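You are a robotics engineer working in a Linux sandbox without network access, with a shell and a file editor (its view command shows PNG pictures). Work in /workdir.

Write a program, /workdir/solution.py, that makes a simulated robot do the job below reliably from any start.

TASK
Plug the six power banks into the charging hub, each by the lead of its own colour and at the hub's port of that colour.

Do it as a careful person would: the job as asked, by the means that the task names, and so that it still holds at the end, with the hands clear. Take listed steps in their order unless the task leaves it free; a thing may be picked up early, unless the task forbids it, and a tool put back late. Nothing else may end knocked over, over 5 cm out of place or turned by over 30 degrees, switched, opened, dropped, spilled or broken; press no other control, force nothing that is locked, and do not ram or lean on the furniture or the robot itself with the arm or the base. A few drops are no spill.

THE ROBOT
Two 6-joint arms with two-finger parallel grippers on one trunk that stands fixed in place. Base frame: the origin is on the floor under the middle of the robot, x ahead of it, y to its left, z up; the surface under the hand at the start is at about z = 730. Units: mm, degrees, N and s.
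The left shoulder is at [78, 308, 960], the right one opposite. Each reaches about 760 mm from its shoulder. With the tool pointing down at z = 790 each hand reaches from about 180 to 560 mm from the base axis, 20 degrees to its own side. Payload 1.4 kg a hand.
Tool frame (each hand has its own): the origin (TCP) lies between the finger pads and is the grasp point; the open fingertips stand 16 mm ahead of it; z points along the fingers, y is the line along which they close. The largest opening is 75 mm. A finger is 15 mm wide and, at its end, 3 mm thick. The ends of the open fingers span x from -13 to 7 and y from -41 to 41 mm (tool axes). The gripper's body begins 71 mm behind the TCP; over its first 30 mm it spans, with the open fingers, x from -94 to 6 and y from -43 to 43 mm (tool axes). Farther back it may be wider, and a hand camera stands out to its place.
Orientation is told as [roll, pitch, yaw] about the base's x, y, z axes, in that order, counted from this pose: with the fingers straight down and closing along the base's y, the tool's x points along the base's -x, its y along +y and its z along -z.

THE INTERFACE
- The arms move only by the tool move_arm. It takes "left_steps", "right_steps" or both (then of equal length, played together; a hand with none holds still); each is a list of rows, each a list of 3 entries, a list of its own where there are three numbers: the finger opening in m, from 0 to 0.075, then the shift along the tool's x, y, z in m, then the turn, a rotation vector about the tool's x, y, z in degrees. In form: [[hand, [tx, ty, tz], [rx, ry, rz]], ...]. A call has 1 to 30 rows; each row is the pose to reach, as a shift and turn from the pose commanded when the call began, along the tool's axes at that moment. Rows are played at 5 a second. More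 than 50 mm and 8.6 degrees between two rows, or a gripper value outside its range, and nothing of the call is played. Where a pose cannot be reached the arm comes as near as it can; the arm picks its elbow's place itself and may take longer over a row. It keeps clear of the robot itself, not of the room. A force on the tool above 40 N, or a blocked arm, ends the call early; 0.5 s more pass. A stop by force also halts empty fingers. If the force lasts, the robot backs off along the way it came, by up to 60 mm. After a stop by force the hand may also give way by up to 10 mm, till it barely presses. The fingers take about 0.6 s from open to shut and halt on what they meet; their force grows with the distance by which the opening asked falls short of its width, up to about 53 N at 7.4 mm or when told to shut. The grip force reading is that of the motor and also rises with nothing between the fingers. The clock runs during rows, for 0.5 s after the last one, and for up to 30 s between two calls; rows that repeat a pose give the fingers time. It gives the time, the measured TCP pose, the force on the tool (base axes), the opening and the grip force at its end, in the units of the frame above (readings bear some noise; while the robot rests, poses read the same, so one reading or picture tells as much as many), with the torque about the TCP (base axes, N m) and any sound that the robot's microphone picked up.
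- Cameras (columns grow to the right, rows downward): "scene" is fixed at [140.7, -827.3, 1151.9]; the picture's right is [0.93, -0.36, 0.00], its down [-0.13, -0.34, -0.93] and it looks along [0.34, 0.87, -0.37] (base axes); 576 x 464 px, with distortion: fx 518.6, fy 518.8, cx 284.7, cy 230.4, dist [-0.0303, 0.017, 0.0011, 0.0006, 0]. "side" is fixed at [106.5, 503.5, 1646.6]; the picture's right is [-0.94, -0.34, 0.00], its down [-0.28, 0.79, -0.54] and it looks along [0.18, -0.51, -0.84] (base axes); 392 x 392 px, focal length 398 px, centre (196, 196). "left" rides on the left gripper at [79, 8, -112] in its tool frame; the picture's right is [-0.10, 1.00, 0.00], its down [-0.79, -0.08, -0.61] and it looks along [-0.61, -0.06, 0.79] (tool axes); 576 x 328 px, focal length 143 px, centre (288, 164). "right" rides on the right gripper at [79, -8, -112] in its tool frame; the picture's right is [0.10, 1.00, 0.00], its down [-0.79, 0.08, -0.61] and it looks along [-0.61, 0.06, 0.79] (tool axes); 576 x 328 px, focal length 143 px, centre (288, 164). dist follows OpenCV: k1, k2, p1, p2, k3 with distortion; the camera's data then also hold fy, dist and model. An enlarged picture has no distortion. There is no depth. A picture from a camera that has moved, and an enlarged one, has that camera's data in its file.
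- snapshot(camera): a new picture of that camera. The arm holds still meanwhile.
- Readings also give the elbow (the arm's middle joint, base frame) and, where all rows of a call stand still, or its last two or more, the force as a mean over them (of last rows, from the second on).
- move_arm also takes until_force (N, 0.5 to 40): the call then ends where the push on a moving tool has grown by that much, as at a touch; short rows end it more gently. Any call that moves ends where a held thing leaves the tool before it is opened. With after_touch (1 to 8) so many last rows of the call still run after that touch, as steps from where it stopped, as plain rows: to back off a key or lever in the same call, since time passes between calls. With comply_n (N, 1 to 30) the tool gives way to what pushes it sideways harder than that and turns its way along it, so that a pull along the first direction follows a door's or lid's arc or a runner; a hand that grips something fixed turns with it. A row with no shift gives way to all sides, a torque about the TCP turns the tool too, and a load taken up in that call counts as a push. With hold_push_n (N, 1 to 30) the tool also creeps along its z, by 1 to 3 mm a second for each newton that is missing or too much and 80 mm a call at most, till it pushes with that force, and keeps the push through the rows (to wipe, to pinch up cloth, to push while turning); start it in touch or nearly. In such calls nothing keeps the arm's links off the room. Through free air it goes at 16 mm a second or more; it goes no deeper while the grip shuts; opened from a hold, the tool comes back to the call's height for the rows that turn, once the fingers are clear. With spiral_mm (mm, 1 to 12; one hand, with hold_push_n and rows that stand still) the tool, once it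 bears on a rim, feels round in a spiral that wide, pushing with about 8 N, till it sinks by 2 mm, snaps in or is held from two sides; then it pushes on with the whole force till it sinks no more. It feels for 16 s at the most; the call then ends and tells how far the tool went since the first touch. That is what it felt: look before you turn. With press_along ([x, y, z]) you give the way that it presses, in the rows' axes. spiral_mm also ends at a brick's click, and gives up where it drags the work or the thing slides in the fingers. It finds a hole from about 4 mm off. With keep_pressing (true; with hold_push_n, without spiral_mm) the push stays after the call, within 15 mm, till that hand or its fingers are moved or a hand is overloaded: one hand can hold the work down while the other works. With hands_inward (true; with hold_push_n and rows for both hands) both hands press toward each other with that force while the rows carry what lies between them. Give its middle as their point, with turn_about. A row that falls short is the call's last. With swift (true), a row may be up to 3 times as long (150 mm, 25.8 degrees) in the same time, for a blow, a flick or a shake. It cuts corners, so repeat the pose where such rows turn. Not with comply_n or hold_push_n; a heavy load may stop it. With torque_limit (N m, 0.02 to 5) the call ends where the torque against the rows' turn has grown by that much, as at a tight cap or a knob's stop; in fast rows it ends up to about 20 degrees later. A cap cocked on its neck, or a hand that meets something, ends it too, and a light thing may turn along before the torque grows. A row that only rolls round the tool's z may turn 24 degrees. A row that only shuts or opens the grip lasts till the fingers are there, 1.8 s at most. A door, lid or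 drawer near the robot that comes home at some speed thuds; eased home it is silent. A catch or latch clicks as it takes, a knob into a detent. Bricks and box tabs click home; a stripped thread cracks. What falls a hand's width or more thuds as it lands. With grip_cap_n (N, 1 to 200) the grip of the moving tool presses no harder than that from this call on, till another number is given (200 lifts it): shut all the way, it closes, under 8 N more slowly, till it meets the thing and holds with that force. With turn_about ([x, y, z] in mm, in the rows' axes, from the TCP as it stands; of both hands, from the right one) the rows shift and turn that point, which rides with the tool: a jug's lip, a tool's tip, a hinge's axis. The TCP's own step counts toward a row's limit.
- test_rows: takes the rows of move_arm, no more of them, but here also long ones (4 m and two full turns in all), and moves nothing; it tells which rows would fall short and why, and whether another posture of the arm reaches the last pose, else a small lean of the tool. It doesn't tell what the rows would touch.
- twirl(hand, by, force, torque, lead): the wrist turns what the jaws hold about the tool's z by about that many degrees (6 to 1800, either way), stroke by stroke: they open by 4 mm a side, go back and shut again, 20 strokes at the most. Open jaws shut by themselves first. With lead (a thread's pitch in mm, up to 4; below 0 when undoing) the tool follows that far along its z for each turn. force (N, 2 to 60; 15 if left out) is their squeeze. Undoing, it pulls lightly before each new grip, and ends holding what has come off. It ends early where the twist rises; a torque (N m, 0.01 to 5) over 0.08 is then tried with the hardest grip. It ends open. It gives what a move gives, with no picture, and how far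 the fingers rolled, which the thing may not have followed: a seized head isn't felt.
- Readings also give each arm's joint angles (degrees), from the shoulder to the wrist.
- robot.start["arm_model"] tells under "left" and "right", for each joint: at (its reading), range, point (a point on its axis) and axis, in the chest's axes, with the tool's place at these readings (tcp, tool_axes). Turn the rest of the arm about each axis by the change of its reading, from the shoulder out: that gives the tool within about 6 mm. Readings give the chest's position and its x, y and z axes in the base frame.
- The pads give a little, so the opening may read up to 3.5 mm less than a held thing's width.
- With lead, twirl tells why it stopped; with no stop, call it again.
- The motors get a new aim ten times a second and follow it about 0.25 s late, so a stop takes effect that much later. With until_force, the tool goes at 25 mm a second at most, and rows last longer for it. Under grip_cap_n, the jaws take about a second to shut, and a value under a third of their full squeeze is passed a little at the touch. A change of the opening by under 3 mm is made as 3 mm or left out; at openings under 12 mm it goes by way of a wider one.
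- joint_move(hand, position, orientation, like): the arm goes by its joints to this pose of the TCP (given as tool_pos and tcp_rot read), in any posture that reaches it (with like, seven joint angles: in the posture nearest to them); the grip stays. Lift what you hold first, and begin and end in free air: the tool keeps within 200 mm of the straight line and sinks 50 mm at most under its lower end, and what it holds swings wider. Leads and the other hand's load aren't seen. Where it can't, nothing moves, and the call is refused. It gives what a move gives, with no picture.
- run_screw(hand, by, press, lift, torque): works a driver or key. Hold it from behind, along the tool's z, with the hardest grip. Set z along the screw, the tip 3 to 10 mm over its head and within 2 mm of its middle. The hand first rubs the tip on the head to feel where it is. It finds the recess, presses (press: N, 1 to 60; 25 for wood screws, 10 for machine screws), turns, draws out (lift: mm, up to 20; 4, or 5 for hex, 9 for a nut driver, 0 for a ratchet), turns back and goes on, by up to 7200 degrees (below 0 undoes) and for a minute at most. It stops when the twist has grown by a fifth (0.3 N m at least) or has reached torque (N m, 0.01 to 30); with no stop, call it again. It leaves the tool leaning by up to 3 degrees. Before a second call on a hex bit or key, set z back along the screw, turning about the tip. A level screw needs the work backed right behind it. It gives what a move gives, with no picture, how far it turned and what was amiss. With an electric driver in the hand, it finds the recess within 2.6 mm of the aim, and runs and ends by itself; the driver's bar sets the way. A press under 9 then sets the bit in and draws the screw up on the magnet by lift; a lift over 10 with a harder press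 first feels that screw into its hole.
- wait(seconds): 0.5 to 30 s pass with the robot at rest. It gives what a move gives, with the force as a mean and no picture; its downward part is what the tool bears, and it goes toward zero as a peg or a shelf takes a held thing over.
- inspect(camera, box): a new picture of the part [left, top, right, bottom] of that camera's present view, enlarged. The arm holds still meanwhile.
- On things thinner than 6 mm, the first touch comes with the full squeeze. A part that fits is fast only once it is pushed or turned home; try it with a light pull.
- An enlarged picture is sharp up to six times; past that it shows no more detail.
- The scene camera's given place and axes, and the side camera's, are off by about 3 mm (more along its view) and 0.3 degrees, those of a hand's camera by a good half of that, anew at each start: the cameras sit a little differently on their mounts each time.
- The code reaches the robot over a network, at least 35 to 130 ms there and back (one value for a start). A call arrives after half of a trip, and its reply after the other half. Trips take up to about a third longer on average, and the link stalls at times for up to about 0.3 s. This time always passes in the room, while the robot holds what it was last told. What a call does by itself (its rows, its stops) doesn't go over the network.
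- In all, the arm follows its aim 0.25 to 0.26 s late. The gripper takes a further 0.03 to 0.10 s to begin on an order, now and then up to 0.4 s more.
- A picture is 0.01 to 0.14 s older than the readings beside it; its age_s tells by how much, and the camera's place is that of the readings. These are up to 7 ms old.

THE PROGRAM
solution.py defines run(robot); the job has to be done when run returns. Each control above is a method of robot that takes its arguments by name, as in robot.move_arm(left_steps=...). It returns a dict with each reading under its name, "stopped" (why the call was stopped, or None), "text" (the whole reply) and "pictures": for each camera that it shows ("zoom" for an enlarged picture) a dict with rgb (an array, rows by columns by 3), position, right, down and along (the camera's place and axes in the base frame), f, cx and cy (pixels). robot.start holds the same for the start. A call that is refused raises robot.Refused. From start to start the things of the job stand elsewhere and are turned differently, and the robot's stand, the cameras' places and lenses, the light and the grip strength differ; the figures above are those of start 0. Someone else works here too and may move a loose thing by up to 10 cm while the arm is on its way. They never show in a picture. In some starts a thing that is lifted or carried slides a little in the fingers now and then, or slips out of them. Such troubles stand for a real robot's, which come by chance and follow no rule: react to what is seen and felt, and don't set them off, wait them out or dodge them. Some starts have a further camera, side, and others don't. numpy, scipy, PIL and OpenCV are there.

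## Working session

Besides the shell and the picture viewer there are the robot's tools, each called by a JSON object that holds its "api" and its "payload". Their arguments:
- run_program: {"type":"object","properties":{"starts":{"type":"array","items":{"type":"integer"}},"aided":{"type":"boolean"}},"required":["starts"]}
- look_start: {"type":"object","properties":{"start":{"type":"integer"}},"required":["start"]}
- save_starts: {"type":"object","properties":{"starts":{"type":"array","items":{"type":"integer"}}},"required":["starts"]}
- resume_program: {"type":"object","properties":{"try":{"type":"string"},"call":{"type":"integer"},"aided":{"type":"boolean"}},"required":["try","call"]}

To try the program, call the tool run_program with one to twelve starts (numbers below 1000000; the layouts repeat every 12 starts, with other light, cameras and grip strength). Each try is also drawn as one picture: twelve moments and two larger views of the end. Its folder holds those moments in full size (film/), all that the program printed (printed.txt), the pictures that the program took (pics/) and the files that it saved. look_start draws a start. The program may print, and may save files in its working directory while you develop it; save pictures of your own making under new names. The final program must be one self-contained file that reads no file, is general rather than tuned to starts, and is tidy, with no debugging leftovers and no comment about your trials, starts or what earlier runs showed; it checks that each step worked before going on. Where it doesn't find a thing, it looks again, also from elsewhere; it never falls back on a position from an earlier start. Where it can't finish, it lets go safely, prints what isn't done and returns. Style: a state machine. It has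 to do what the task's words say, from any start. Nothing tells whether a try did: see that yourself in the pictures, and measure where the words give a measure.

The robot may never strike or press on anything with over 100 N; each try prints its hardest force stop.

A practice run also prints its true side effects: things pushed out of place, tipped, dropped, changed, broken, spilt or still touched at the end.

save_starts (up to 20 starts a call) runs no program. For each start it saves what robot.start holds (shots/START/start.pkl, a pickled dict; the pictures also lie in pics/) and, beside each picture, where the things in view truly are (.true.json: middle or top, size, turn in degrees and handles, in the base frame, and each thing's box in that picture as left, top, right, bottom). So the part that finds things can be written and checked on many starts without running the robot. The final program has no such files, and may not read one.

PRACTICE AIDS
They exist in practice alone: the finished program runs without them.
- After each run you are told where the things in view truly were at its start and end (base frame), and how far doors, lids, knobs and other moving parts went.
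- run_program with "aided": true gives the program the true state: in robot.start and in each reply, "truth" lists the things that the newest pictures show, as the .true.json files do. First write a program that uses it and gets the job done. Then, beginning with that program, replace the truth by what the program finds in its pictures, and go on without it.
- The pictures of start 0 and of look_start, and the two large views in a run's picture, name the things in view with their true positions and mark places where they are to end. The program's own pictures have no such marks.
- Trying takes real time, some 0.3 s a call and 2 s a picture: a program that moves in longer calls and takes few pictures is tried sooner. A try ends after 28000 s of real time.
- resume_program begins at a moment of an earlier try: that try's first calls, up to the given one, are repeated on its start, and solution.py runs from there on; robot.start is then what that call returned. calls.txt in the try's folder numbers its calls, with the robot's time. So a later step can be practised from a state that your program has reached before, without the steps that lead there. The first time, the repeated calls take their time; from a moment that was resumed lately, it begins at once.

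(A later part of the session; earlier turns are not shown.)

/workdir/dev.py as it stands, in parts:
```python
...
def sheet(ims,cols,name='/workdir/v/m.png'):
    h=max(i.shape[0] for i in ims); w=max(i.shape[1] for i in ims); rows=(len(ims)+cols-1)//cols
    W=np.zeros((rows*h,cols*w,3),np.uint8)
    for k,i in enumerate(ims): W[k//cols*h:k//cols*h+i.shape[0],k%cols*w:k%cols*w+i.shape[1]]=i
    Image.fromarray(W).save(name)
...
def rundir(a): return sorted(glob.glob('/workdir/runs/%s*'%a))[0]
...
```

View /workdir/v/g87.png

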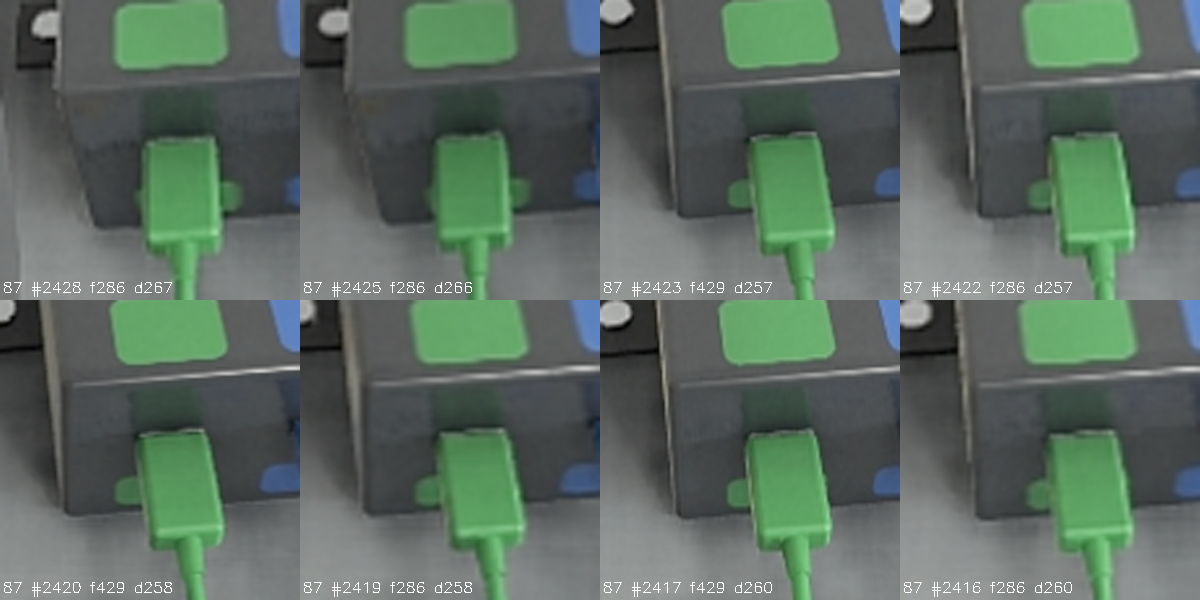

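```bash
cd /workdir && sed -n '400,800p' src/h_job.py
```

```text
    def holding_flat(self):
        """Whether the fingers are shut on the plug's two sides, and on nothing else."""
        return -2.5 < self.arm.gap - self.grasp.width < 0.3

    def check_grip(self):
        if not self.holding():
            raise Trouble('it is no longer in the fingers')

    def measure_lying(self, steady):
        """Measures the plug under the fingers, and gives where they are from their spot.

        It is tried as it was last seen, then as raised or rolled by a cable, then as shifted, and at last as all of that.
        """
        plug = self.grasp.plug
        expected, view = plug.T, self.arm.look(plug.T[:3, 3], 5)
        ray = plug.plan.view.T[:3, 3] - expected[:3, 3]
        raised = np.outer((0, 6, 12), ray / ray[2] @ expected[:3, :3])
        guesses = [([(0, 0, 0), (4, 0, 0), (-4, 0, 0)], [0], [0], 0.25)] * steady + [
            ([(0, 0, 0), (0, 0, 3)], (0, 9)), (raised, (0, 10), (-40, 0, 40, 90)), (raised, (-24, 24)),
            (product(range(-16, 17, 8), range(-12, 13, 6), [0]),),
            (product((-6, 0, 6), (-5, 0, 5), (5, 11)), [8], (-65, -30, 30, 65))]
        share, best = 0, expected
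        for guess in guesses:
            if share < (0.55 if guess is guesses[-1] else 0.72):
                plug.T = expected
                share, best = max((share, best), (plug.search(view, *guess), plug.T), key=lambda found: found[0])
        plug.T = best
        error = carry(inv(self.grasp.frame()), self.arm.fingertips())
        dbg('  lying %.2f' % share, plug.T[:3, 3] - expected[:3, 3], plug.T[2, 3].round(1), angles(plug.T), 'corner', error, 'f', np.array(self.arm.force), mark(view, plug))  #D
        if share < SHOWN or not -10 < plug.T[2, 3] < 30:
            raise Trouble('it is not where it was seen')
        return error

    def measure_held(self, shifts, pitches):
        """Finds how the plug sits in the fingers, by the picture that was taken for this."""
        view, hand = self.seat_view
        plug = Plug(self.end.colour, self.end.shape, hand @ self.held, lying=False)
        share = plug.search(view, shifts, pitches)
        change = inv(hand @ self.held) @ plug.T  #D
        self.held = inv(hand) @ plug.T
        dbg('  held %.2f' % share, change[:3, 3], angles(change), 'gap', self.arm.gap, 'seat', self.seat(), mark(view, plug))  #D
        return share >= SHOWN

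    def seat(self):  #D
        off = Grasp(Plug(self.end.colour, self.end.shape, pose()), tilt=self.grasp.tilt).tool_pose(0) @ self.held  #D
        return np.r_[off[:3, 3], angles(off)]  #D
  #D
    def sits_well(self):
        """Whether the plug sits square in the fingers, and far enough ahead of them to go home."""
        end = self.end
        off = Grasp(Plug(end.colour, end.shape, pose()), tilt=self.grasp.tilt).tool_pose(0) @ self.held
        finger = carry(end.at_port(end.shape.seated) @ inv(self.held), fingers(self.arm.gap)[0])
        return (self.holding_flat() and off[0, 3] < 8 and (abs(angles(off)) < [8, 17, 8]).all()
                and finger[finger[:, 2] < 50, 0].max() < 1)

    def sight_port(self):
        """Looks at the port, and settles the marks by which it is found: the hub, and the banks where they are now."""
        arm, end = self.arm, self.end
        view = arm.look(end.port - [0, 0, 5], 3)
        arm.register(view, self.station.parts(), (3, 1.5, 0.7), least=35)
        near = [other.colour for other in self.ends
                if other.shape is SMALL and other.pushed and 0 < norm(other.port - end.port) < 100]
        self.marks = self.station.parts({colour: self.station.drawn_out([view], colour) for colour in near})
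        shown = arm.register(view, self.marks, (2, 1, 0.6), least=35)
        dbg('  sighted', shown, '#%d' % view.n)  #D
        return shown

    def tip_offset(self):
        """Looks at the port, and gives where the held plug's tip is from its mouth."""
        arm = self.arm
        self.check_grip()
        view = arm.look(self.end.port - [0, 0, 5], 3)
        arm.register(view, self.marks, (2, 1, 0.6), least=35)
        offset = carry(arm.where() @ self.held, self.end.shape.tip) - self.end.port
        dbg('  tip', offset, mark(view, Plug(self.end.colour, self.end.shape, arm.where() @ self.held)))  #D
        return offset

    def depth(self):
        """How far the held plug's tip is past the line of the ports."""
        return carry(self.arm.where() @ self.held, self.end.shape.tip)[0]

    def joints_at(self, depth):
        """The joint angles that put the held plug in line with its port, with its tip that far in."""
        return self.arm.joints(self.end.at_port(depth) @ inv(self.held))

    def touch(self, depths, force):
        """Draws the tip back, and brings it up to the port through these depths, in the end with a light force."""
        arm = self.arm
        sway = np.eye(6)[0] * np.sign(self.joints_at(-12) - self.joints_at(0)) * 0.7
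        aims = [self.joints_at(depth) + self.lead + sway * np.clip(-depth / 4 - 2, 0, 1) for depth in depths]
        push = arm.lead_for([1, 0, 0], self.end.port)
        arm.play([arm.chain.forward(q) for q in aims + [aims[-1] + push * each for each in force]])

    def press(self, depth, force):
        """Aims the tip at that depth, and lets a force along the port rise and fall again.

        The force points a little down, which keeps a bank in its rack.
        """
        q, lead = self.joints_at(depth) + self.lead, self.arm.lead_for([force, 0, -0.13 * max(force, 0)], self.end.port)
        shares = (0.15, 0.3, 0.45, 0.6, 0.7, 0.8, 0.9, 1, 1, 0.8, 0.6, 0.4, 0.2, 0.1, 0.1)
        self.arm.play([self.arm.chain.forward(q + lead * share) for share in shares], may_stall=True)

    # ---- states

    def survey(self):
        """Finds the hub, calibrates both arms by it, and finds the banks."""
        station = self.station
        for y, x in ((-20, 400), (-140, 400), (80, 400), (-80, 330), (40, 330), (-260, 380)):
            if station.hub_colours is None:
                arm = self.use(self.arms[1])
                arm.move(arm.within_reach(inv(arm.station) @ tool([x, y, 900], 30)))
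                station.sight(arm, arm.look(carry(inv(arm.station), [x + 140, y, 750]), 1.6))
        if station.hub_colours is None:
            raise Trouble('the hub does not show')
        higher = 15 * self.setbacks
        for arm in self.arms[::-1]:
            self.use(arm)
            seen = 0
            for x, y, z, tilt, yaw in ((-70, 60, 120, 35, 0), (-90, 20, 90, 40, 15), (-90, 200, 130, 25, -20)):
                arm.move(arm.within_reach(tool([x, arm.sign * y, z + higher], tilt, arm.sign * yaw)))
                seen += station.sight(arm, arm.look([0, 0, 25], 2))
            if seen < 2:
                raise Trouble(f'the hub does not show from the {arm.side}')
            for y in (200, 240):
                arm.move(arm.within_reach(tool([-90, arm.sign * y, 130 + higher], 30)))
                view = arm.look([0, arm.sign * 160, 30], 2)
                arm.register(view, hub_parts(station.hub_colours))
                station.sight_banks(view)
                if sum(arm.sign * port > 0 for port in station.bank_ports.values()) == 3:
                    break
        if len(station.bank_ports) < len(COLOURS):
            raise Trouble('not all banks show')
        for port, colour in zip(HUB_PORTS, station.hub_colours):
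            pair = End(colour, LARGE, port), End(colour, SMALL, station.bank_ports[colour])
            pair[0].partner, pair[1].partner = pair[::-1]
            self.ends += pair
        for end, arm, tilt in product(self.ends, self.arms, TILTS[::-1]):
            if arm.reserve(end.port_grasp(end.shape.seated, tilt).tool_pose(0), bend=38) >= 0:
                end.tilts[arm] = tilt
        return self.scan

    def scan(self):
        """Looks over the table for the plugs that come next, and from more standpoints while no lead shows both."""
        self.held = self.plan = None
        if any('pop' in arm.sounds for arm in self.arms):
            return self.review
        sought, side = self.next_ends(), self.arm.sign
        standpoints = [(np.clip(end.place[0] + 10, -200, -80), end.place[1], 170)
                       for end in sought if end.place is not None and len(sought) < 3]
        standpoints += [(x, side * y, z) for x, z, ys in ((-120, 170, (200, 50, -50, -200)), (-230, 170, (-200, 0, 200)),
                                                         (-40, 130, (290, 140, 20, -100, -290))) for y in ys]
        for end in sought:
            end.plug = None
        for count, place in enumerate(standpoints):
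            whole = [end.plug and (end.partner.plug or end.partner not in sought) for end in sought]
            if any(whole) if count > 6 else all(whole) and len(sought) < 3:
                break
            self.assign(self.look_down(place), sought)
        for end in sought:
            end.follow(self.plan, self.ends)
            if end.partner in sought and len(end.line) > 75:
                end.side = np.sign(turning(end.line))
                end.partner.side = -end.side
        return self.choose

    def choose(self):
        """Picks the lead to go on with, so that none ends up under many others, and the end of it that goes first.

        An end that is hard to get at goes first, while the lead can still be tugged freely. Otherwise the large plug
        does, as the hub bears a pull better than a bank, unless that would strand or bury the small one.
        """
        sought = self.next_ends()
        if not sought:
            return self.finish if self.reviewed else self.review
        trouble = {end: min(grasp.cost() for grasp in grasps(end.plug)) if end.plug else 4 * AWKWARD for end in sought}
        leads = {end.colour: [each for each in sought if each.colour == end.colour] for end in sought}
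        harm = np.zeros((len(COLOURS), len(COLOURS)))
        for end, other in product(self.ends, sought):
            harm[end.colour, other.colour] += end.colour != other.colour and end.hampers(other)
        done = [colour for colour in range(len(COLOURS)) if colour not in leads]

        def cost(order):
            return (sum(harm[done + list(order[:i]), colour].sum() ** 2 for i, colour in enumerate(order))
                    + sum(min(trouble[end], 4) / 20 + 2 * max(end.setbacks - 2, 0) for end in leads[order[0]]))

        order = min(permutations(leads), key=cost)
        dbg('choose', ''.join(COLOURS[c][0] for c in order), ' '.join('%s%s(%s):%.1f%s' % (COLOURS[e.colour][0], e.shape.name[0].upper(), '%d,%d,%d' % (*e.plug.T[:2, 3], angles(e.plug.T)[2]) if e.plug else '-', trouble[e], ''.join(COLOURS[c][0] + str(n) for c, n in e.under.items())) for e in sought))  #D
        poses = {end: end.plug.T for end in leads[order[0]] if end.plug}
        self.end = end = max(leads[order[0]], key=lambda end: (
            max(trouble[end], AWKWARD), len(poses) == 2 and -self.shifts(end, poses),
            not (end.partner.plug and abs(end.partner.place[1] - end.port[1]) < 40), end.shape is LARGE))
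        if end.plug and end.muddled():
            return self.trace
        if end.plug:
            return self.study
        return self.scan if len(leads) > 1 else self.review if end.pushed and not self.reviewed else self.trace

    def study(self):
        """Looks closely at the plug, and settles which arm takes it, how, and where to."""
        end = self.end
        x, y = end.plug.T[:2, 3]
        self.look_down([min(x + 50, -30), y, 130], np.interp(x, [-120, -50], [-3, 12]))
        view = self.arm.look(end.plug.T[:3, 3] - 25 * end.plug.T[:3, 0], 3.5)
        near = [plug for plug in self.chart(view).plugs(end.colour) if plug.shape is end.shape]
        if not near:
            dbg('  lost', mark(view, end.plug))  #D
            end.plug, end.misgrips = None, end.misgrips + 1
            if end.misgrips > 1:
                return self.trace
            raise Trouble('it is not where it was seen')
        end.plug, end.place = near[0], near[0].T[:3, 3]
        dbg('  study', end.plug.T[:3, 3], angles(end.plug.T), '%.2f' % end.plug.trust, mark(view, end.plug))  #D
        end.follow(self.plan, self.ends)
        if end.hook or end.muddled():
            dbg('  hooked', end.hook)  #D
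            return self.trace
        barren = set()
        for grasp, arm in self.ways_to_take():
            manner = arm, grasp.tilt, grasp.spot[0, 0] > 0
            if manner in barren:
                continue
            if arm not in end.tilts:
                for place in (-220, y / 3, 170), (-100, y / 3, 170):
                    self.look_down(place)
            if self.use(arm).can_go(*(grasp.tool_pose(height, grasp.sweep) for height in (90, 0))):
                self.grasp, direct = grasp, grasp.firm and arm in end.tilts
                self.drop = None if direct else self.free_place()
                if direct or self.drop is not None:
                    dbg('  grasp', arm.side, 'firm' if grasp.firm else (grasp.spot[:2, 3], angles(grasp.spot)[2].round()), 'tilt %d' % grasp.tilt, 'play %d sweep %d cost %.1f snag %d shove %d' % (grasp.opening - grasp.width + .1, grasp.sweep, grasp.cost(), grasp.snag(), grasp.shove()), '' if self.drop is None else 'drop %s %d' % (self.drop[:2, 3], angles(self.drop)[2]))  #D
                    return self.hover
                barren.add(manner)
        dbg('  awkward %.1f' % min(grasp.cost() for grasp in grasps(end.plug)), len(barren))  #D
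        return self.trace

    def trace(self):
        """Looks at the whole lead of a plug that is hidden or hard to get at, and settles how to tug it into the open."""
        end = self.end
        for y in [end.place[1]] if end.plug else self.arm.sign * np.array([170, -170, 0]):
            self.look_down([-220, y, 170])
            self.look_down([-90, y, 170])
        end.follow(self.plan, self.ends)
        muddled = end.muddled()
        end.moves += 1
        if len(end.line) < 20:
            end.line, end.hook = self.hidden_course(), 0
        end.place = end.line[0]
        LOG[self.plan.view.n].update(line=end.line, plan=self.plan.kind)  #D
        for tug in self.ways_to_free():
            for arm in sorted(self.arms, key=lambda arm: arm is not self.nearer_arm(tug.spot[1, 3])):
                if self.can_follow(arm, tug):
                    self.tug, end.stuck = tug, 0
                    dbg('  tug' if tug.way is not None else '  hoist', arm.side, tug.end.line[0, :2], tug.spot[:2, 3], tug.way[:2] if tug.way is not None else tug.berth[:2, 3], 'cost %.1f hook %d' % (tug.cost, end.hook), tug.landing[:2], '' if tug.way is not None else 'hang %d yaw %d>%d spot %d' % (tug.plugs[0, 0], angles(tug.bend)[2], angles(tug.berth)[2], angles(tug.spot)[2]), '#%d' % self.plan.view.n)  #D
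                    return self.pinch
        if end.hook or muddled:
            end.moves += 2
            return self.study
        end.stuck += 1
        if not end.plug or end.stuck > 2:
            raise Trouble('no hand can get at it')
        return self.study

    def pinch(self):
        """Finds the cable from just above, and pinches it. After a miss it aims off by the error."""
        arm, tug = self.arm, self.tug
        arm.offsets, arm.opening = arm.usual_offsets, tug.OPENING
        arm.move(tug.tool_pose(90), tug.tool_pose(45))
        self.lead = 0.8 * (arm.joints(tug.tool_pose(45)) - arm.q)
        plan = Plan(arm.look(tug.spot[:3, 3], 3), self.solids())
        for abreast in 1, 2:
            strands = [each for each in plan.strands(tug.end.colour, abreast) if norm((each - tug.spot)[:3, 3]) < 18]
            if strands:
                break
        else:
            raise Trouble('its cable is not where it was seen')
        strand = min(strands, key=lambda each: norm((each - tug.spot)[:3, 3]) + 15 * abs(each[:3, 1] @ tug.spot[:3, 0]))
        off = carry(inv(strand), tug.spot[:3, 3])
        tug.spot = pose(carry(strand, off * [1, 0, 0]), tug.spot[:3, :3])
        arm.move(tug.tool_pose(20), lead=self.lead, pace=10)
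        for last_height in 20, -4:
            self.lead = self.lead + 0.7 * (arm.joints(tug.tool_pose(last_height)) - arm.q)
            arm.opening = tug.OPENING
            arm.move(tug.tool_pose(20), tug.tool_pose(-4), lead=self.lead, pace=6)
            arm.grip(0, 5 * tug.SQUEEZE)
            arm.grip(0, tug.SQUEEZE)
            dbg('  pinch', arm.gap, off, abreast, carry(inv(tug.spot), arm.fingertips()))  #D
            if arm.gap > 1.5:
                break
        if not 1.5 < arm.gap < 2 + 3 * abreast:
            raise Trouble(f'the fingers shut to {arm.gap:.0f} mm on its cable')
        return self.pull

    def pull(self):
        """Pulls the cable along its way, and lets go of it. The light grip slips before a caught lead is torn out."""
        arm, tug = self.arm, self.tug
        *path, above = tug.path(arm)
        arm.move(*path, lead=self.lead, pace=12)
        slipped = arm.gap < 0.4
        dbg('  pulled', arm.gap)  #D
        arm.grip(tug.OPENING)
        arm.move(above, pace=25, rest=0)
        if slipped:
            raise Trouble('its cable slipped out of the fingers')
        self.end.misgrips, tug.end.place = 0, tug.landing
        if isinstance(tug, Hoist):
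            tug.end.partner.place = tug.landing
            self.end = self.end if tug.end.colour == self.end.colour else None
        return self.scan

    def hover(self):
        """Brings the fingers over the plug, and measures its place from there."""
        arm, grasp = self.arm, self.grasp
        self.end.misgrips += 1
        arm.offsets, arm.opening = arm.usual_offsets, NARROW
        arm.move(grasp.tool_pose(90, grasp.sweep), grasp.tool_pose(48, grasp.sweep))
        self.lead = 0.8 * (arm.joints(grasp.tool_pose(48, grasp.sweep)) - arm.q)
        arm.register(arm.look(carry(arm.where(), [0, 0, 30]), 2), self.station.parts())
        self.measure_lying(steady=False)
        return self.descend

    def descend(self):
        """Lowers the fingers round the plug. They open only just above it, so that no cable gets between them."""
        arm, grasp = self.arm, self.grasp
        above = grasp.tool_pose(14, grasp.sweep)
        for attempt in range(4):
            arm.move(*[grasp.tool_pose(30, grasp.sweep)] * (attempt > 0), above, lead=self.lead, pace=8)
            self.lead = self.lead + 0.7 * (arm.joints(above) - arm.q)
            error = carry(inv(grasp.frame()), arm.fingertips()) - [grasp.sweep, 0, 14]
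            dbg('  err', error)  #D
            if (abs(error[:2]) < [3, (grasp.opening - grasp.width) / 6]).all():
                break
        arm.grip(grasp.opening)
        if grasp.sweep:
            arm.move(grasp.tool_pose(0, grasp.sweep), grasp.tool_pose(0, -3), lead=self.lead, pace=5, rest=0)
        arm.move(grasp.tool_pose(-2), lead=self.lead, pace=4)
        return self.take

    def take(self):
        """Makes sure that the plug lies between the fingers, and shuts them. One that is caught askew is only shifted.

        To set them anew they come off the table first. The harder they bear on it, the higher they must aim for that.
        """
        arm, grasp, plug = self.arm, self.grasp, self.grasp.plug
        ahead, height = 0, -2
        for attempt in range(5):
            error = self.measure_lying(steady=True)
            if abs(error[1]) > (grasp.opening - grasp.width) / 2 + 2.5:
                raise Trouble('a finger came down on it')
            if attempt == 4 or (abs(error[0]) < 3 and (error[2] < 3 or height == DEEPEST)):
                break
            rise = (5 if grasp.sweep else 10) + attempt + np.clip(arm.force[2] - 5, 0, 8)
            clear = grasp.tool_pose(rise, ahead)
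            ahead, height = np.clip(ahead - 0.8 * error[0], -14, 14), max(height - np.clip(error[2] - 1.5, 0, 3), DEEPEST)
            arm.move(clear, grasp.tool_pose(rise, ahead), grasp.tool_pose(height, ahead), lead=self.lead, pace=4)
        off = inv(grasp.frame()) @ arm.where()
        arm.grip(0)
        dbg('  gap', arm.gap, carry(inv(grasp.frame()), arm.fingertips()))  #D
        if not self.holding_flat():
            arm.look(plug.T[:3, 3], 4)  #D
            if not 6 < arm.gap < grasp.width + 3.5 * (grasp.clutter() < 1.5):
                raise Trouble(f'the fingers shut to {arm.gap:.0f} mm on it')
            self.drop = self.any_place(askew=True)
        self.end.misgrips, self.end.stuck, self.tries, self.regripped = 0, 0, 0, False
        squared = pose(off[:3, 3] * [1, 0, 1], tool((0, 0, 0), np.degrees(np.arcsin(off[0, 2])))[:3, :3])
        self.held = inv(grasp.frame() @ squared) @ pose(plug.T[:3, 3], euler(0, *angles(plug.T)[1:]))
        return self.lift

    def lift(self):
        """Draws the plug out from under other cables, and raises it."""
        arm, grasp = self.arm, self.grasp
        back = pose(-grasp.snag() * flat(grasp.plug.T)[:3, 0])
        if grasp.snag():
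            arm.move(back @ grasp.tool_pose(4), pace=10, rest=0)
        arm.move(back @ grasp.tool_pose(CARRY_HEIGHT), pace=15, rest=0)
        self.check_grip()
        return self.offer if self.drop is None else self.shift

    def shift(self):
        """Lays the plug on its free place, drawing its cable straight behind it.

        One that changes sides is first swung out wide, to undo the loop. One that is turned far comes in from high up,
        so that the bend falls behind it. One that is held on edge is tipped.
        """
        arm, grasp, end = self.arm, self.grasp, self.end
        sides = np.sign(np.array([grasp.plug.T[1, 3], self.drop[1, 3]]) - end.partner.port[1])
        height = np.interp(abs(angles(inv(self.drop) @ flat(grasp.plug.T))[2]), [30, 90], [40, 190])
        grasp.plug.T = self.drop
        if end.partner.seated and sides[0] != sides[1]:
            self.travel(arm.within_reach(pose([0, 120 * sides[1], 0]) @ grasp.tool_pose(CARRY_HEIGHT)))
        self.travel(arm.within_reach(arm.leaning(pose(-0.6 * height * self.drop[:3, 0]) @ grasp.tool_pose(height))))
        hanging = -carry(grasp.tool_pose(0) @ self.held, end.shape.bounds)[:, 2].min()
        down = grasp.tool_pose(max(hanging - 3, -1))
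        if arm.gap < grasp.width - 2.5:
            down = pose(7 * UP) @ self.drop @ pose(axes=euler(35 * (-1) ** end.moves)) @ inv(self.drop) @ down
        arm.move(pose(14 * UP) @ down, pace=15, rest=0)
        arm.move(down, pace=6)
        arm.grip(grasp.width + 14)
        arm.move(pose(30 * UP) @ down, grasp.tool_pose(90), rest=0)
        end.moves, end.place = end.moves + 1, self.drop[:3, 3]
        end.shifted.append((arm, end.place))
        return self.scan
```

```bash
cd /workdir && sed -n '800,1100p' src/h_job.py
```

```text
        return self.scan

    def offer(self):
        """Measures the held plug before a port of another colour, and brings it in front of its own.

        An earlier push may have drawn its bank out of the rack. So it then comes in level, which slides that back.
        """
        arm, end = self.arm, self.end
        ports = np.array([other.port[1] - end.port[1] for other in self.ends if other is not end])
        aside = ports[(abs(ports) - 0.35 * arm.sign * ports).argmin()]
        self.travel(pose([0, aside, 0]) @ end.staged @ inv(self.held))
        registered = arm.register(arm.look(end.port + [0, aside / 2, 0], 2.2), self.station.parts())
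        self.seat_view = arm.look((arm.where() @ self.held)[:3, 3], 6), arm.where()
        if not (self.measure_held([(0, 0, rise) for rise in (-3, 0, 3)], (-16, -8, 0, 8, 16)) and self.sits_well()):
            dbg('  BAD SEAT')  #D
            self.drop = self.any_place()
            return self.shift
        arm.move(end.staged @ inv(self.held), pace=15, rest=0)
        depths = (-58, 0, 0, -22) if end.pushed and end.shape is SMALL else (-22,)
        arm.move(*[pose(3 * UP) @ end.at_port(depth) @ inv(self.held) for depth in depths], pace=10)
        if not (self.sight_port() or registered):
            return self.withdraw
        self.lead = np.zeros(6)
        self.touch((-16, -12, -10, -8, -6, -6), ())
        self.lead = self.joints_at(-6) - arm.q
        arm.register(arm.look(end.port, 2.6), self.marks, (3, 1.5, 0.7), least=45)
        return self.align

    def align(self):
        """Touches the port with the tip again and again, each time aiming off by the last error.

        The touches also tell how far the plug is from the camera. A tip that stays put in spite of a new aim is
        already held by the port's mouth.
        """
        arm, end = self.arm, self.end
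        aside = np.array([(0, 0, 0), (0, 0, 0), (0, 0, 0.9), (0, 0, -0.9)][self.tries])
        last = last_lead = None
        for touch in range(10):
            self.touch((-12, -12, -10, -8, -6, -4, -2, 0, 2), (1, 1) if touch else (3, 3, 1, 1))
            error = self.tip_offset() - aside
            if error[0] < -8:
                raise Trouble('something is in the way of its port')
            if abs(error[1:]).max() > 8:
                break
            if last is not None and norm(error - last) < 0.35 and abs(error[1:]).max() < 3.5:
                self.lead = last_lead
                dbg('  go stuck', error)  #D
                return self.push
            ray = end.port - (arm.where() @ arm.mount)[:3, 3]
            nearer = -ray / ray[0] * (error[0] - 0.5) * (0.4 if touch and abs(error[0]) < 1.5 else 0.9)
            self.held = inv(arm.where()) @ pose(nearer) @ arm.where() @ self.held
            if norm(nearer) > 1.5:
                self.measure_held([(0, 0, 0)], [0])
            last, last_lead = carry(arm.where() @ self.held, end.shape.tip) - end.port - aside, self.lead
            if abs(last[1:]).max() < 0.9 + 0.07 * touch and (touch == 0 or error[0] < 1.8):
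                dbg('  go', last)  #D
                return self.push
            self.lead = self.lead + 0.6 * (arm.joints(pose(-last * [0, 1, 1]) @ arm.where()) - arm.q)
        return self.withdraw

    def push(self):
        """Pushes the plug till it snaps home, and once more if it stays short of the stop.

        One that is far in without a snap is let go of and looked at. Any other is drawn out.
        """
        arm, end = self.arm, self.end
        end.pushed, self.reviewed = True, False
        arm.sounds.discard('snap')
        for _ in range(2):
            self.press(2, end.shape.force)
            end.seated = 'snap' in arm.sounds
            depth = self.tip_offset()[0]
            dbg('  F', end.shape.force)  #D
            if not 2 < depth < end.shape.seated - 0.3:
                break
        if end.seated or self.regripped or depth > end.shape.seated - 2.5:
            return self.release
        self.press(-10, -14 if depth > 2 else -5)
        return self.withdraw

    def withdraw(self):
        """Takes the plug back from its port, to offer it again. A stretched arm soon leaves it to the other."""
        arm, end = self.arm, self.end
        arm.move(end.at_port(-25) @ inv(self.held), end.staged @ inv(self.held), pace=10, rest=0)
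        self.tries += 1
        stretched = end.tilts[arm] > min(end.tilts.values())
        if self.tries < (2 if stretched else 4):
            return self.offer
        if stretched:
            del end.tilts[arm]
        raise Trouble('it does not go into its port')

    def release(self):
        """Takes the load off the plug in its port, and lets go of it."""
        arm, end = self.arm, self.end
        arm.move(end.at_port(self.depth()) @ inv(self.held), lead=self.lead, rest=1)
        arm.grip(2 * end.shape.half[1] + 10)
        arm.move(pose([0, 0, 25]) @ arm.where(), pose([-10, 0, 70]) @ arm.where(), pace=18, rest=0)
        return self.scan if end.seated else self.review

    def review(self):
        """Looks at the ports, more often where a plug doesn't seem home, and goes back to such a plug.

        It also goes back once to a plug that seems home but has not snapped.
        """
        self.end = self.drop = self.held = None
        ends = sorted((end for end in self.ends if end.pushed), key=lambda end: -self.arm.sign * end.port[1])
        for end in ends:
            end.views, end.out = [], 0.0
        for end in ends:
            for y in end.port[1] + np.array([-15, 15, 0, -8, 8]):
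                if -3 < end.votes() < 2:
                    self.look_down([-30, y, 130], -3)
                    view = self.arm.look([-25, y, PORT_HEIGHT], 3)
                    for other in ends:
                        other.views += [view] * bool(abs(other.port[1] - y) < 95)
            if end.shape is SMALL and end.votes() < 2:
                end.out = self.station.drawn_out(end.views, end.colour)
        dbg('review', ' '.join(COLOURS[e.colour][0] + e.shape.name[0].upper() + str(np.array(e.depths()) - e.shape.seated) + 'OUT%d' % e.out * bool(e.out) for e in ends))  #D
        self.reviewed = True
        for arm in self.arms:
            arm.sounds.clear()
        for end in ends:
            end.seated = end.votes() > -3 if end.seated else end.votes() > 1 and end.repeats > 0
        for end in ends:
            amiss = end.out > 8 and end.repeats < 2 if end.seated else end in self.open_ends()
            if amiss and (depth := np.median(end.depths() or [EMPTY])) > -3:
                end.repeats, end.moves = end.repeats + 1, end.moves + 1
                self.end, self.grasp, self.reviewed = end, end.port_grasp(depth, TILTS[0]), False
                self.use(max(self.arms, key=lambda arm: arm.reserve(self.grasp.tool_pose(0))))
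                return self.regrip
        return self.scan

    def regrip(self):
        """Takes hold of a plug that is in its port but not home, and slides its bank back if that has come out."""
        arm, grasp, out = self.arm, self.grasp, self.end.out
        arm.offsets, arm.opening, self.lead, self.tries = arm.usual_offsets, grasp.opening, np.zeros(6), 0
        above, near, *steps = (drawn(out) @ grasp.tool_pose(height) for height in (70, 35, 24, 16, 0))
        arm.move(above, near)
        self.marks = self.station.parts({self.end.colour: out})
        if not arm.register(arm.look(self.end.port, 2.4), self.marks, least=40):
            raise Trouble('its port does not show')
        for step in steps:
            arm.move(step, lead=self.lead, pace=5)
            self.lead = self.lead + 0.7 * (arm.joints(step) - arm.q)
        arm.grip(0)
        dbg('  gap', arm.gap, carry(inv(drawn(out) @ grasp.frame()), arm.fingertips()))  #D
        if not self.holding_flat():
            raise Trouble(f'the fingers shut to {arm.gap:.0f} mm on it')
        self.held, self.regripped = inv(arm.where()) @ drawn(out) @ grasp.plug.T, True
        if out:
            arm.move(pose([-out, 0, 0]) @ grasp.tool_pose(0), grasp.tool_pose(0), lead=self.lead, pace=5)
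            self.marks = self.station.parts()
        return self.push

    def recover(self):
        """Gets clear. A plug that was on its way to its port is laid on a free place; any other is let go of."""
        arm = self.arm
        carried = self.end and self.held is not None and not (self.end.seated or self.regripped) and self.holding()
        if carried and arm.fingertips()[2] > 12 and self.depth() < 1.5:
            back = pose([min(-90 - arm.fingertips()[0], 0), 0, 0]) @ arm.where()
            if self.drop is None:
                self.drop = self.any_place()
                arm.move(back, pose([0, 0, CARRY_HEIGHT - arm.fingertips()[2]]) @ back, pace=10, rest=0)
                return self.shift
            arm.move(back, pose([0, 0, 5 - arm.fingertips()[2]]) @ back, pace=10)
        self.end = None
        arm.grip(min(arm.gap + 12, OPEN))
        arm.move(pose([0, 0, max(110 - arm.where()[2, 3], 0)]) @ arm.where(), pace=20, rest=0)
        if self.setbacks >= (PATIENCE if self.ends else 8):
            return self.finish
        return self.scan if self.ends else self.survey

    def finish(self):
        for arm in self.arms:
            self.park(arm)


def run(robot):
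    Job(robot).run()
```

```bash
cd /workdir && cat > e70.py <<'E'
from dev import *
r=sys.argv[1]
fs=sorted(glob.glob(rundir(r)+'/pics/*_zoom.json'),key=lambda f:int(f.split('/')[-1].split('_')[0]))
print(json.load(open(fs[0])).keys())
last=None
for f in fs:
    j=json.load(open(f)); n=int(f.split('/')[-1].split('_')[0])
    p=np.array(j['position']); a=np.array(j['along'])
    hit=p+a*(760-p[2])/a[2]
    if n>600 and (last is None or np.linalg.norm(hit-last)>45): print(n, j.get('t'), int(j['f']), p.round(), hit[:2].round())
    last=hit
E
python e70.py 074_start87 | awk 'NR<2 || 1' | cut -c1-80 | head -230; ls runs/074_start87/pics | wc -l; ls runs/074_start87/pics | sort -n | sed -n '1500,1512p'
```

```text
dict_keys(['position', 'right', 'down', 'along', 'f', 'cx', 'cy', 'age_s'])
610 None 429 [ 235. -225.  903.] [ 240. -118.]
622 None 286 [ 295. -230. 1022.] [ 398. -215.]
624 None 286 [ 378. -201.  981.] [ 508. -186.]
629 None 286 [303. -94. 865.] [ 488. -306.]
634 None 710 [303. -88. 812.] [ 387. -186.]
641 None 314 [324.  61. 868.] [594.  34.]
645 None 429 [346.  98. 843.] [541.  83.]
658 None 286 [ 308. -229. 1024.] [ 432. -212.]
665 None 286 [342. -78. 863.] [ 364. -363.]
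670 None 710 [345. -78. 809.] [ 352. -211.]
678 None 314 [332. 273. 861.] [610. 249.]
682 None 429 [349. 228. 836.] [547. 212.]
707 None 286 [411. 217. 977.] [571. 197.]
723 None 286 [388. 133. 971.] [536. 115.]
742 None 286 [ 406. -224.  981.] [ 541. -207.]
751 None 286 [ 412. -290.  977.] [ 541. -274.]
754 None 286 [ 317. -218. 1020.] [ 439. -204.]
756 None 286 [ 346. -210. 1020.] [ 502. -194.]
758 None 286 [ 336. -116. 1018.] [ 492. -102.]
763 None 286 [ 326.  209. 1016.] [517. 183.]
765 None 286 [390. 220. 956.] [635. 196.]
770 None 286 [ 367.  221. 1017.] [558. 197.]
772 None 286 [ 330.  209. 1013.] [512. 186.]
774 None 286 [ 327.   60. 1019.] [519.  33.]
779 None 286 [ 344. -211. 1019.] [ 499. -194.]
782 None 286 [ 266. -209. 1028.] [ 355. -196.]
784 None 286 [ 316. -278. 1031.] [ 411. -258.]
787 None 286 [ 243.  210. 1025.] [365. 186.]
789 None 286 [382. 297. 955.] [625. 275.]
791 None 286 [381. 148. 955.] [627. 120.]
793 None 286 [374.  41. 959.] [621.  13.]
795 None 286 [394. 222. 950.] [624. 201.]
798 None 286 [ 256.  222. 1023.] [375. 200.]
800 None 286 [ 356.  218. 1016.] [549. 193.]
803 None 429 [262.  82. 895.] [398. 121.]
812 None 286 [ 367.  180. 1018.] [561. 157.]
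814 None 286 [398. 176. 966.] [630. 150.]
818 None 286 [385.  56. 862.] [524. 246.]
824 None 710 [386.  68. 825.] [456. 153.]
828 None 314 [334. 270. 857.] [621. 246.]
832 None 429 [350. 230. 828.] [530. 216.]
855 None 286 [411. 217. 977.] [572. 198.]
870 None 286 [387. 133. 972.] [538. 115.]
884 None 286 [ 407. -223.  982.] [ 546. -206.]
890 None 286 [ 411. -289.  978.] [ 540. -274.]
894 None 286 [ 367.  178. 1017.] [559. 153.]
897 None 286 [ 345. -210. 1019.] [ 499. -194.]
899 None 286 [ 336. -117. 1020.] [ 492. -104.]
904 None 286 [ 326.  208. 1016.] [518. 183.]
906 None 286 [389. 221. 956.] [632. 196.]
909 None 286 [ 258.  222. 1023.] [376. 203.]
911 None 286 [ 357.  220. 1017.] [548. 195.]
914 None 429 [262.  85. 896.] [400. 123.]
924 None 286 [ 367.  181. 1017.] [558. 158.]
926 None 286 [397. 176. 962.] [627. 151.]
930 None 286 [385.  59. 862.] [529. 249.]
937 None 710 [389.  70. 828.] [460. 155.]
941 None 314 [334. 271. 859.] [616. 247.]
945 None 429 [350. 231. 830.] [533. 217.]
973 None 286 [410. 216. 978.] [574. 195.]
988 None 286 [388. 134. 971.] [538. 114.]
1001 None 286 [ 408. -222.  983.] [ 547. -206.]
1007 None 286 [ 411. -289.  976.] [ 539. -274.]
1011 None 286 [ 366.  181. 1017.] [559. 156.]
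1014 None 286 [ 344. -210. 1018.] [ 499. -193.]
1016 None 286 [ 337. -115. 1018.] [ 491. -103.]
1021 None 286 [ 327.  210. 1016.] [517. 183.]
1023 None 286 [ 246.  208. 1023.] [363. 188.]
1025 None 286 [ 241.   11. 1031.] [363. -16.]
1028 None 286 [ 262. -211. 1031.] [ 354. -197.]
1030 None 286 [ 393. -294.  955.] [ 592. -277.]
1032 None 286 [ 397. -152.  955.] [ 597. -135.]
1034 None 286 [383. -65. 957.] [587. -50.]
1038 None 286 [380. 109. 956.] [627.  81.]
1040 None 286 [383. 298. 948.] [611. 280.]
1042 None 286 [391. 219. 956.] [643. 193.]
1045 None 286 [ 256.  222. 1022.] [375. 202.]
1047 None 286 [ 357.  220. 1016.] [550. 194.]
1050 None 429 [262.  83. 896.] [400. 123.]
1059 None 286 [ 366.  179. 1018.] [560. 155.]
1061 None 286 [398. 175. 965.] [627. 150.]
1065 None 286 [382.  58. 862.] [522. 245.]
1070 None 710 [385.  68. 827.] [456. 156.]
1074 None 314 [333. 270. 859.] [628. 246.]
1078 None 429 [350. 229. 830.] [535. 215.]
1100 None 286 [409. 217. 978.] [570. 197.]
1115 None 286 [387. 132. 972.] [537. 114.]
1128 None 286 [ 406. -224.  983.] [ 543. -208.]
1134 None 286 [ 411. -289.  978.] [ 543. -273.]
1138 None 286 [ 366.  178. 1018.] [559. 152.]
1141 None 286 [ 344. -210. 1019.] [ 498. -193.]
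1143 None 286 [ 336. -116. 1018.] [ 491. -102.]
1148 None 286 [ 326.  208. 1016.] [518. 183.]
1150 None 286 [ 244.  208. 1023.] [362. 188.]
1152 None 286 [ 241.   10. 1031.] [362. -17.]
1155 None 286 [ 262. -210. 1030.] [ 356. -195.]
1157 None 286 [ 392. -295.  955.] [ 592. -278.]
1159 None 286 [ 396. -152.  955.] [ 596. -136.]
1162 None 286 [383. -65. 957.] [584. -51.]
1165 None 286 [381. 108. 958.] [628.  80.]
1167 None 286 [383. 297. 949.] [615. 278.]
1169 None 286 [392. 215. 955.] [642. 189.]
1172 None 286 [ 255.  222. 1024.] [373. 202.]
1174 None 286 [ 356.  219. 1016.] [549. 194.]
1177 None 429 [260.  87. 896.] [400. 120.]
1189 None 286 [ 366.  181. 1017.] [559. 158.]
1191 None 286 [398. 176. 965.] [626. 151.]
1195 None 286 [385.  56. 863.] [522. 247.]
1200 None 710 [387.  68. 827.] [454. 153.]
1204 None 314 [332. 269. 857.] [616. 245.]
1208 None 429 [351. 230. 830.] [528. 216.]
1232 None 286 [411. 217. 975.] [569. 198.]
1247 None 286 [388. 133. 971.] [537. 115.]
1260 None 286 [ 408. -223.  984.] [ 548. -207.]
1266 None 286 [ 412. -290.  978.] [ 542. -274.]
1270 None 286 [ 367.  179. 1018.] [561. 153.]
1273 None 286 [ 345. -210. 1018.] [ 500. -194.]
1275 None 286 [ 336. -117. 1018.] [ 492. -103.]
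1280 None 286 [ 327.  209. 1015.] [518. 184.]
1282 None 286 [389. 218. 955.] [633. 194.]
1285 None 286 [ 256.  222. 1024.] [374. 200.]
1287 None 286 [ 357.  218. 1017.] [550. 192.]
1290 None 429 [270.  82. 896.] [406. 127.]
1303 None 286 [ 322.  140. 1010.] [493. 120.]
1305 None 286 [397. 126. 969.] [598. 101.]
1308 None 286 [ 254.   47. 1024.] [370.  24.]
1310 None 286 [ 342.   72. 1020.] [533.  44.]
1314 None 286 [432. -20. 854.] [466. 179.]
1322 None 710 [407. -12. 836.] [427.  81.]
1327 None 286 [ 367.  129. 1018.] [560. 103.]
1329 None 286 [396. 130. 964.] [628. 104.]
1333 None 286 [399.   4. 866.] [517. 208.]
1338 None 710 [401.  31. 843.] [463. 116.]
1342 None 314 [329. 268. 847.] [655. 242.]
1347 None 429 [349. 230. 819.] [535. 216.]
1374 None 286 [411. 216. 974.] [568. 198.]
1389 None 286 [388. 133. 974.] [541. 113.]
1402 None 286 [ 408. -223.  983.] [ 544. -206.]
1411 None 286 [ 412. -288.  977.] [ 542. -273.]
1418 None 286 [ 366.  134. 1019.] [560. 108.]
1421 None 286 [ 344. -210. 1019.] [ 499. -193.]
1423 None 286 [ 336. -117. 1019.] [ 492. -103.]
1428 None 286 [ 326.  208. 1015.] [517. 183.]
1431 None 286 [389. 218. 956.] [633. 194.]
1434 None 286 [ 256.  222. 1022.] [375. 201.]
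1436 None 286 [ 356.  220. 1017.] [549. 195.]
1439 None 429 [267.  88. 896.] [404. 129.]
1448 None 286 [ 322.  144. 1011.] [492. 125.]
1450 None 286 [400. 133. 969.] [608. 109.]
1454 None 286 [404.  -3. 864.] [481. 214.]
1461 None 710 [407.  23. 847.] [449. 120.]
1465 None 314 [332. 270. 856.] [629. 246.]
1469 None 429 [350. 230. 830.] [533. 216.]
1492 None 286 [410. 216. 977.] [570. 196.]
1508 None 286 [388. 134. 971.] [537. 115.]
1521 None 286 [ 406. -222.  983.] [ 545. -206.]
1527 None 286 [ 411. -289.  976.] [ 541. -274.]
1531 None 286 [ 365.  137. 1020.] [560. 111.]
1534 None 286 [ 345. -209. 1018.] [ 500. -193.]
1536 None 286 [ 336. -116. 1018.] [ 493. -102.]
1541 None 286 [ 325.  208. 1016.] [518. 182.]
1543 None 286 [389. 220. 957.] [635. 195.]
1546 None 286 [ 255.  221. 1023.] [374. 199.]
1548 None 286 [ 356.  220. 1016.] [548. 193.]
1551 None 429 [266.  89. 895.] [403. 129.]
1560 None 286 [ 319.  146. 1010.] [490. 126.]
1562 None 286 [400. 134. 968.] [607. 109.]
1566 None 286 [404.  -2. 865.] [480. 215.]
1572 None 710 [406.  24. 847.] [450. 121.]
1576 None 314 [333. 269. 856.] [635. 245.]
1580 None 429 [354. 228. 837.] [531. 214.]
1604 None 286 [409. 216. 975.] [567. 196.]
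1619 None 286 [388. 133. 974.] [541. 113.]
1632 None 286 [ 407. -223.  985.] [ 547. -207.]
1638 None 286 [ 411. -290.  978.] [ 541. -273.]
1642 None 286 [ 366.  137. 1018.] [561. 110.]
1645 None 286 [ 345. -211. 1019.] [ 499. -194.]
1647 None 286 [ 335. -117. 1018.] [ 490. -104.]
1652 None 286 [ 326.  208. 1015.] [517. 183.]
1654 None 286 [ 244.  208. 1024.] [363. 187.]
1656 None 286 [ 242.   10. 1031.] [364. -18.]
1659 None 286 [ 262. -209. 1031.] [ 355. -195.]
1661 None 286 [ 393. -296.  954.] [ 589. -279.]
1663 None 286 [ 396. -152.  954.] [ 597. -136.]
1665 None 286 [384. -66. 957.] [585. -51.]
1668 None 286 [379. 107. 958.] [628.  78.]
1670 None 286 [391. 220. 950.] [623. 201.]
1673 None 286 [ 254.  220. 1023.] [372. 199.]
1675 None 286 [ 355.  219. 1016.] [547. 192.]
1678 None 429 [267.  84. 895.] [402. 130.]
1688 None 286 [ 321.  146. 1014.] [495. 125.]
1690 None 286 [400. 131. 971.] [608. 106.]
1694 None 286 [397.  -2. 865.] [484. 213.]
1699 None 710 [403.  20. 846.] [449. 116.]
1703 None 314 [333. 269. 858.] [629. 246.]
1707 None 429 [351. 230. 830.] [533. 215.]
1732 None 286 [410. 216. 974.] [566. 198.]
1747 None 286 [405. 179. 973.] [557. 160.]
1750 None 286 [389. 132. 972.] [540. 113.]
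1762 None 286 [370.  80. 980.] [534.  57.]
1766 None 286 [ 408. -223.  983.] [ 546. -206.]
1775 None 286 [ 412. -289.  977.] [ 542. -273.]
1779 None 286 [ 365.  136. 1018.] [559. 109.]
1783 None 286 [ 346. -210. 1019.] [ 498. -193.]
1785 None 286 [ 338. -116. 1019.] [ 492. -104.]
1790 None 286 [ 326.  209. 1016.] [519. 183.]
1792 None 286 [389. 220. 956.] [633. 195.]
1795 None 286 [ 254.  223. 1023.] [373. 201.]
1797 None 286 [ 356.  220. 1017.] [548. 194.]
1800 None 429 [231. 167. 891.] [373. 143.]
1809 None 286 [ 354.  169. 1018.] [547. 146.]
1811 None 286 [394. 145. 973.] [595. 121.]
1815 None 286 [404.  14. 865.] [470. 235.]
1821 None 710 [400.  25. 837.] [438. 123.]
1825 None 314 [335. 272. 856.] [626. 248.]
1829 None 429 [354. 230. 826.] [530. 216.]
1854 None 286 [409. 217. 975.] [567. 197.]
1869 None 286 [386. 133. 972.] [538. 113.]
1883 None 286 [ 408. -224.  982.] [ 546. -208.]
1889 None 286 [ 412. -289.  977.] [ 541. -274.]
1893 None 286 [ 365.  145. 1019.] [559. 119.]
1896 None 286 [ 344. -209. 1017.] [ 498. -193.]
1898 None 286 [ 337. -116. 1017.] [ 491. -104.]
1903 None 286 [ 324.  209. 1015.] [515. 184.]
1905 None 286 [ 244.  209. 1024.] [362. 187.]
1907 None 286 [ 241.   10. 1031.] [362. -17.]
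1910 None 286 [ 262. -211. 1031.] [ 355. -196.]
1912 None 286 [ 394. -296.  954.] [ 591. -279.]
1914 None 286 [ 396. -152.  953.] [ 594. -137.]
2170
1757_zoom.png
1759_zoom.json
1759_zoom.png
1760_zoom.json
1760_zoom.png
1762_zoom.json
1762_zoom.png
1763_zoom.json
1763_zoom.png
1766_zoom.json
1766_zoom.png
1767_zoom.json
1767_zoom.png
```

```bash
cd /workdir && cat > e71.py <<'E'
from dev import *
r=sys.argv[1]; lo,hi=int(sys.argv[2]),int(sys.argv[3]); P=np.array([float(x) for x in sys.argv[4].split(',')]); W=float(sys.argv[5]) if len(sys.argv)>5 else 90
step=int(sys.argv[6]) if len(sys.argv)>6 else 1
fs=sorted(glob.glob(rundir(r)+'/pics/*_zoom.json'),key=lambda f:int(f.split('/')[-1].split('_')[0]))
ims=[]
for f in fs:
    n=int(f.split('/')[-1].split('_')[0])
    if not lo<=n<=hi: continue
    j=json.load(open(f))
    d=P-j['position']; u=np.array([d@j['right'],d@j['down']])/(d@j['along'])*j['f']+[j['cx'],j['cy']]
    if d@j['along']<0 or not(20<u[0]<556 and 20<u[1]<308): continue
    im=np.array(Image.open(f[:-4]+'png').convert('RGB'))
    w=int(W*j['f']/(d@j['along']))
    c=cv2.getRectSubPix(im,(w,w),tuple(map(float,u)))
    c=cv2.resize(c[::-1,::-1],(250,250),interpolation=cv2.INTER_CUBIC)
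    c=(255*(c/255.)**.8).astype(np.uint8)
    cv2.putText(c,'#%d f%d'%(n,j['f']),(2,244),0,.5,(255,255,255)); ims.append(c)
print(len(ims))
sheet(ims[::step][:24],6)
E
python e71.py 074_start87 826 915 520,220,764 80 && cp v/m.png v/s87.png
```

```text
33
```

View /workdir/v/s87.png

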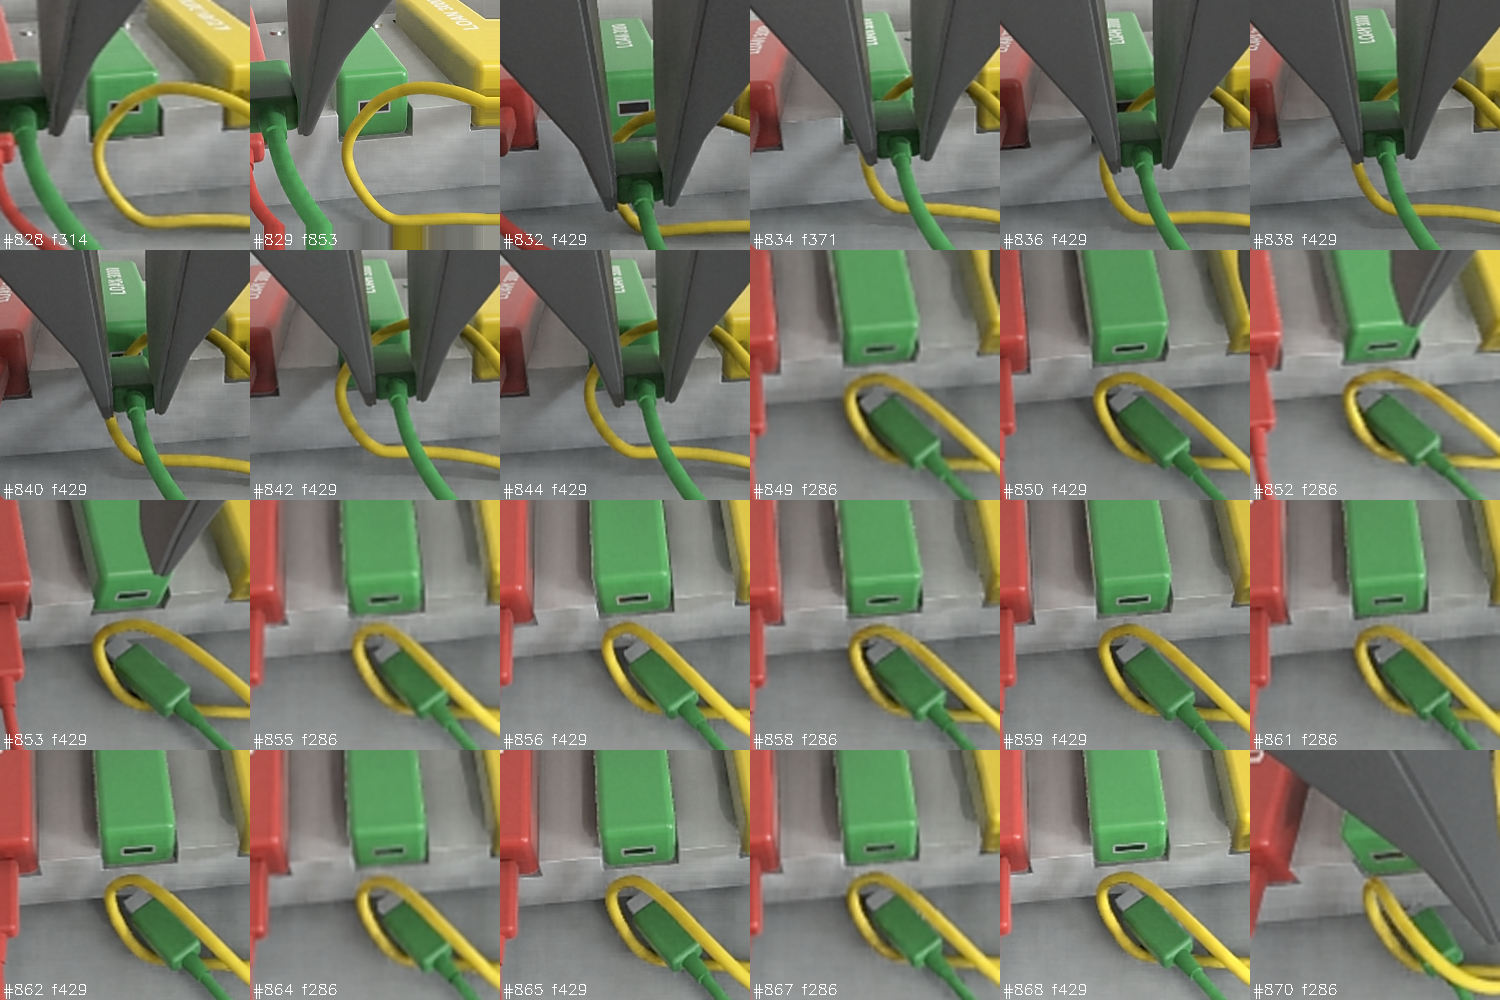

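```bash
cd /workdir && python e70.py 074_start87 | awk '$3==314 || $3==429' | awk '$3==314' | cut -c1-80; python e71.py 074_start87 560 2500 522,90,764 45 9 && cp v/m.png v/gl87.png
```

```text
641 None 314 [324.  61. 868.] [594.  34.]
678 None 314 [332. 273. 861.] [610. 249.]
828 None 314 [334. 270. 857.] [621. 246.]
941 None 314 [334. 271. 859.] [616. 247.]
1074 None 314 [333. 270. 859.] [628. 246.]
1204 None 314 [332. 269. 857.] [616. 245.]
1342 None 314 [329. 268. 847.] [655. 242.]
1465 None 314 [332. 270. 856.] [629. 246.]
1576 None 314 [333. 269. 856.] [635. 245.]
1703 None 314 [333. 269. 858.] [629. 246.]
1825 None 314 [335. 272. 856.] [626. 248.]
1955 None 314 [333. 270. 856.] [632. 245.]
2071 None 314 [335. 270. 856.] [624. 247.]
2096 None 314 [326. 272. 856.] [569. 257.]
2132 None 314 [306. -48. 839.] [700. -75.]
2188 None 314 [ 338. -271.  861.] [ 547. -252.]
428
```

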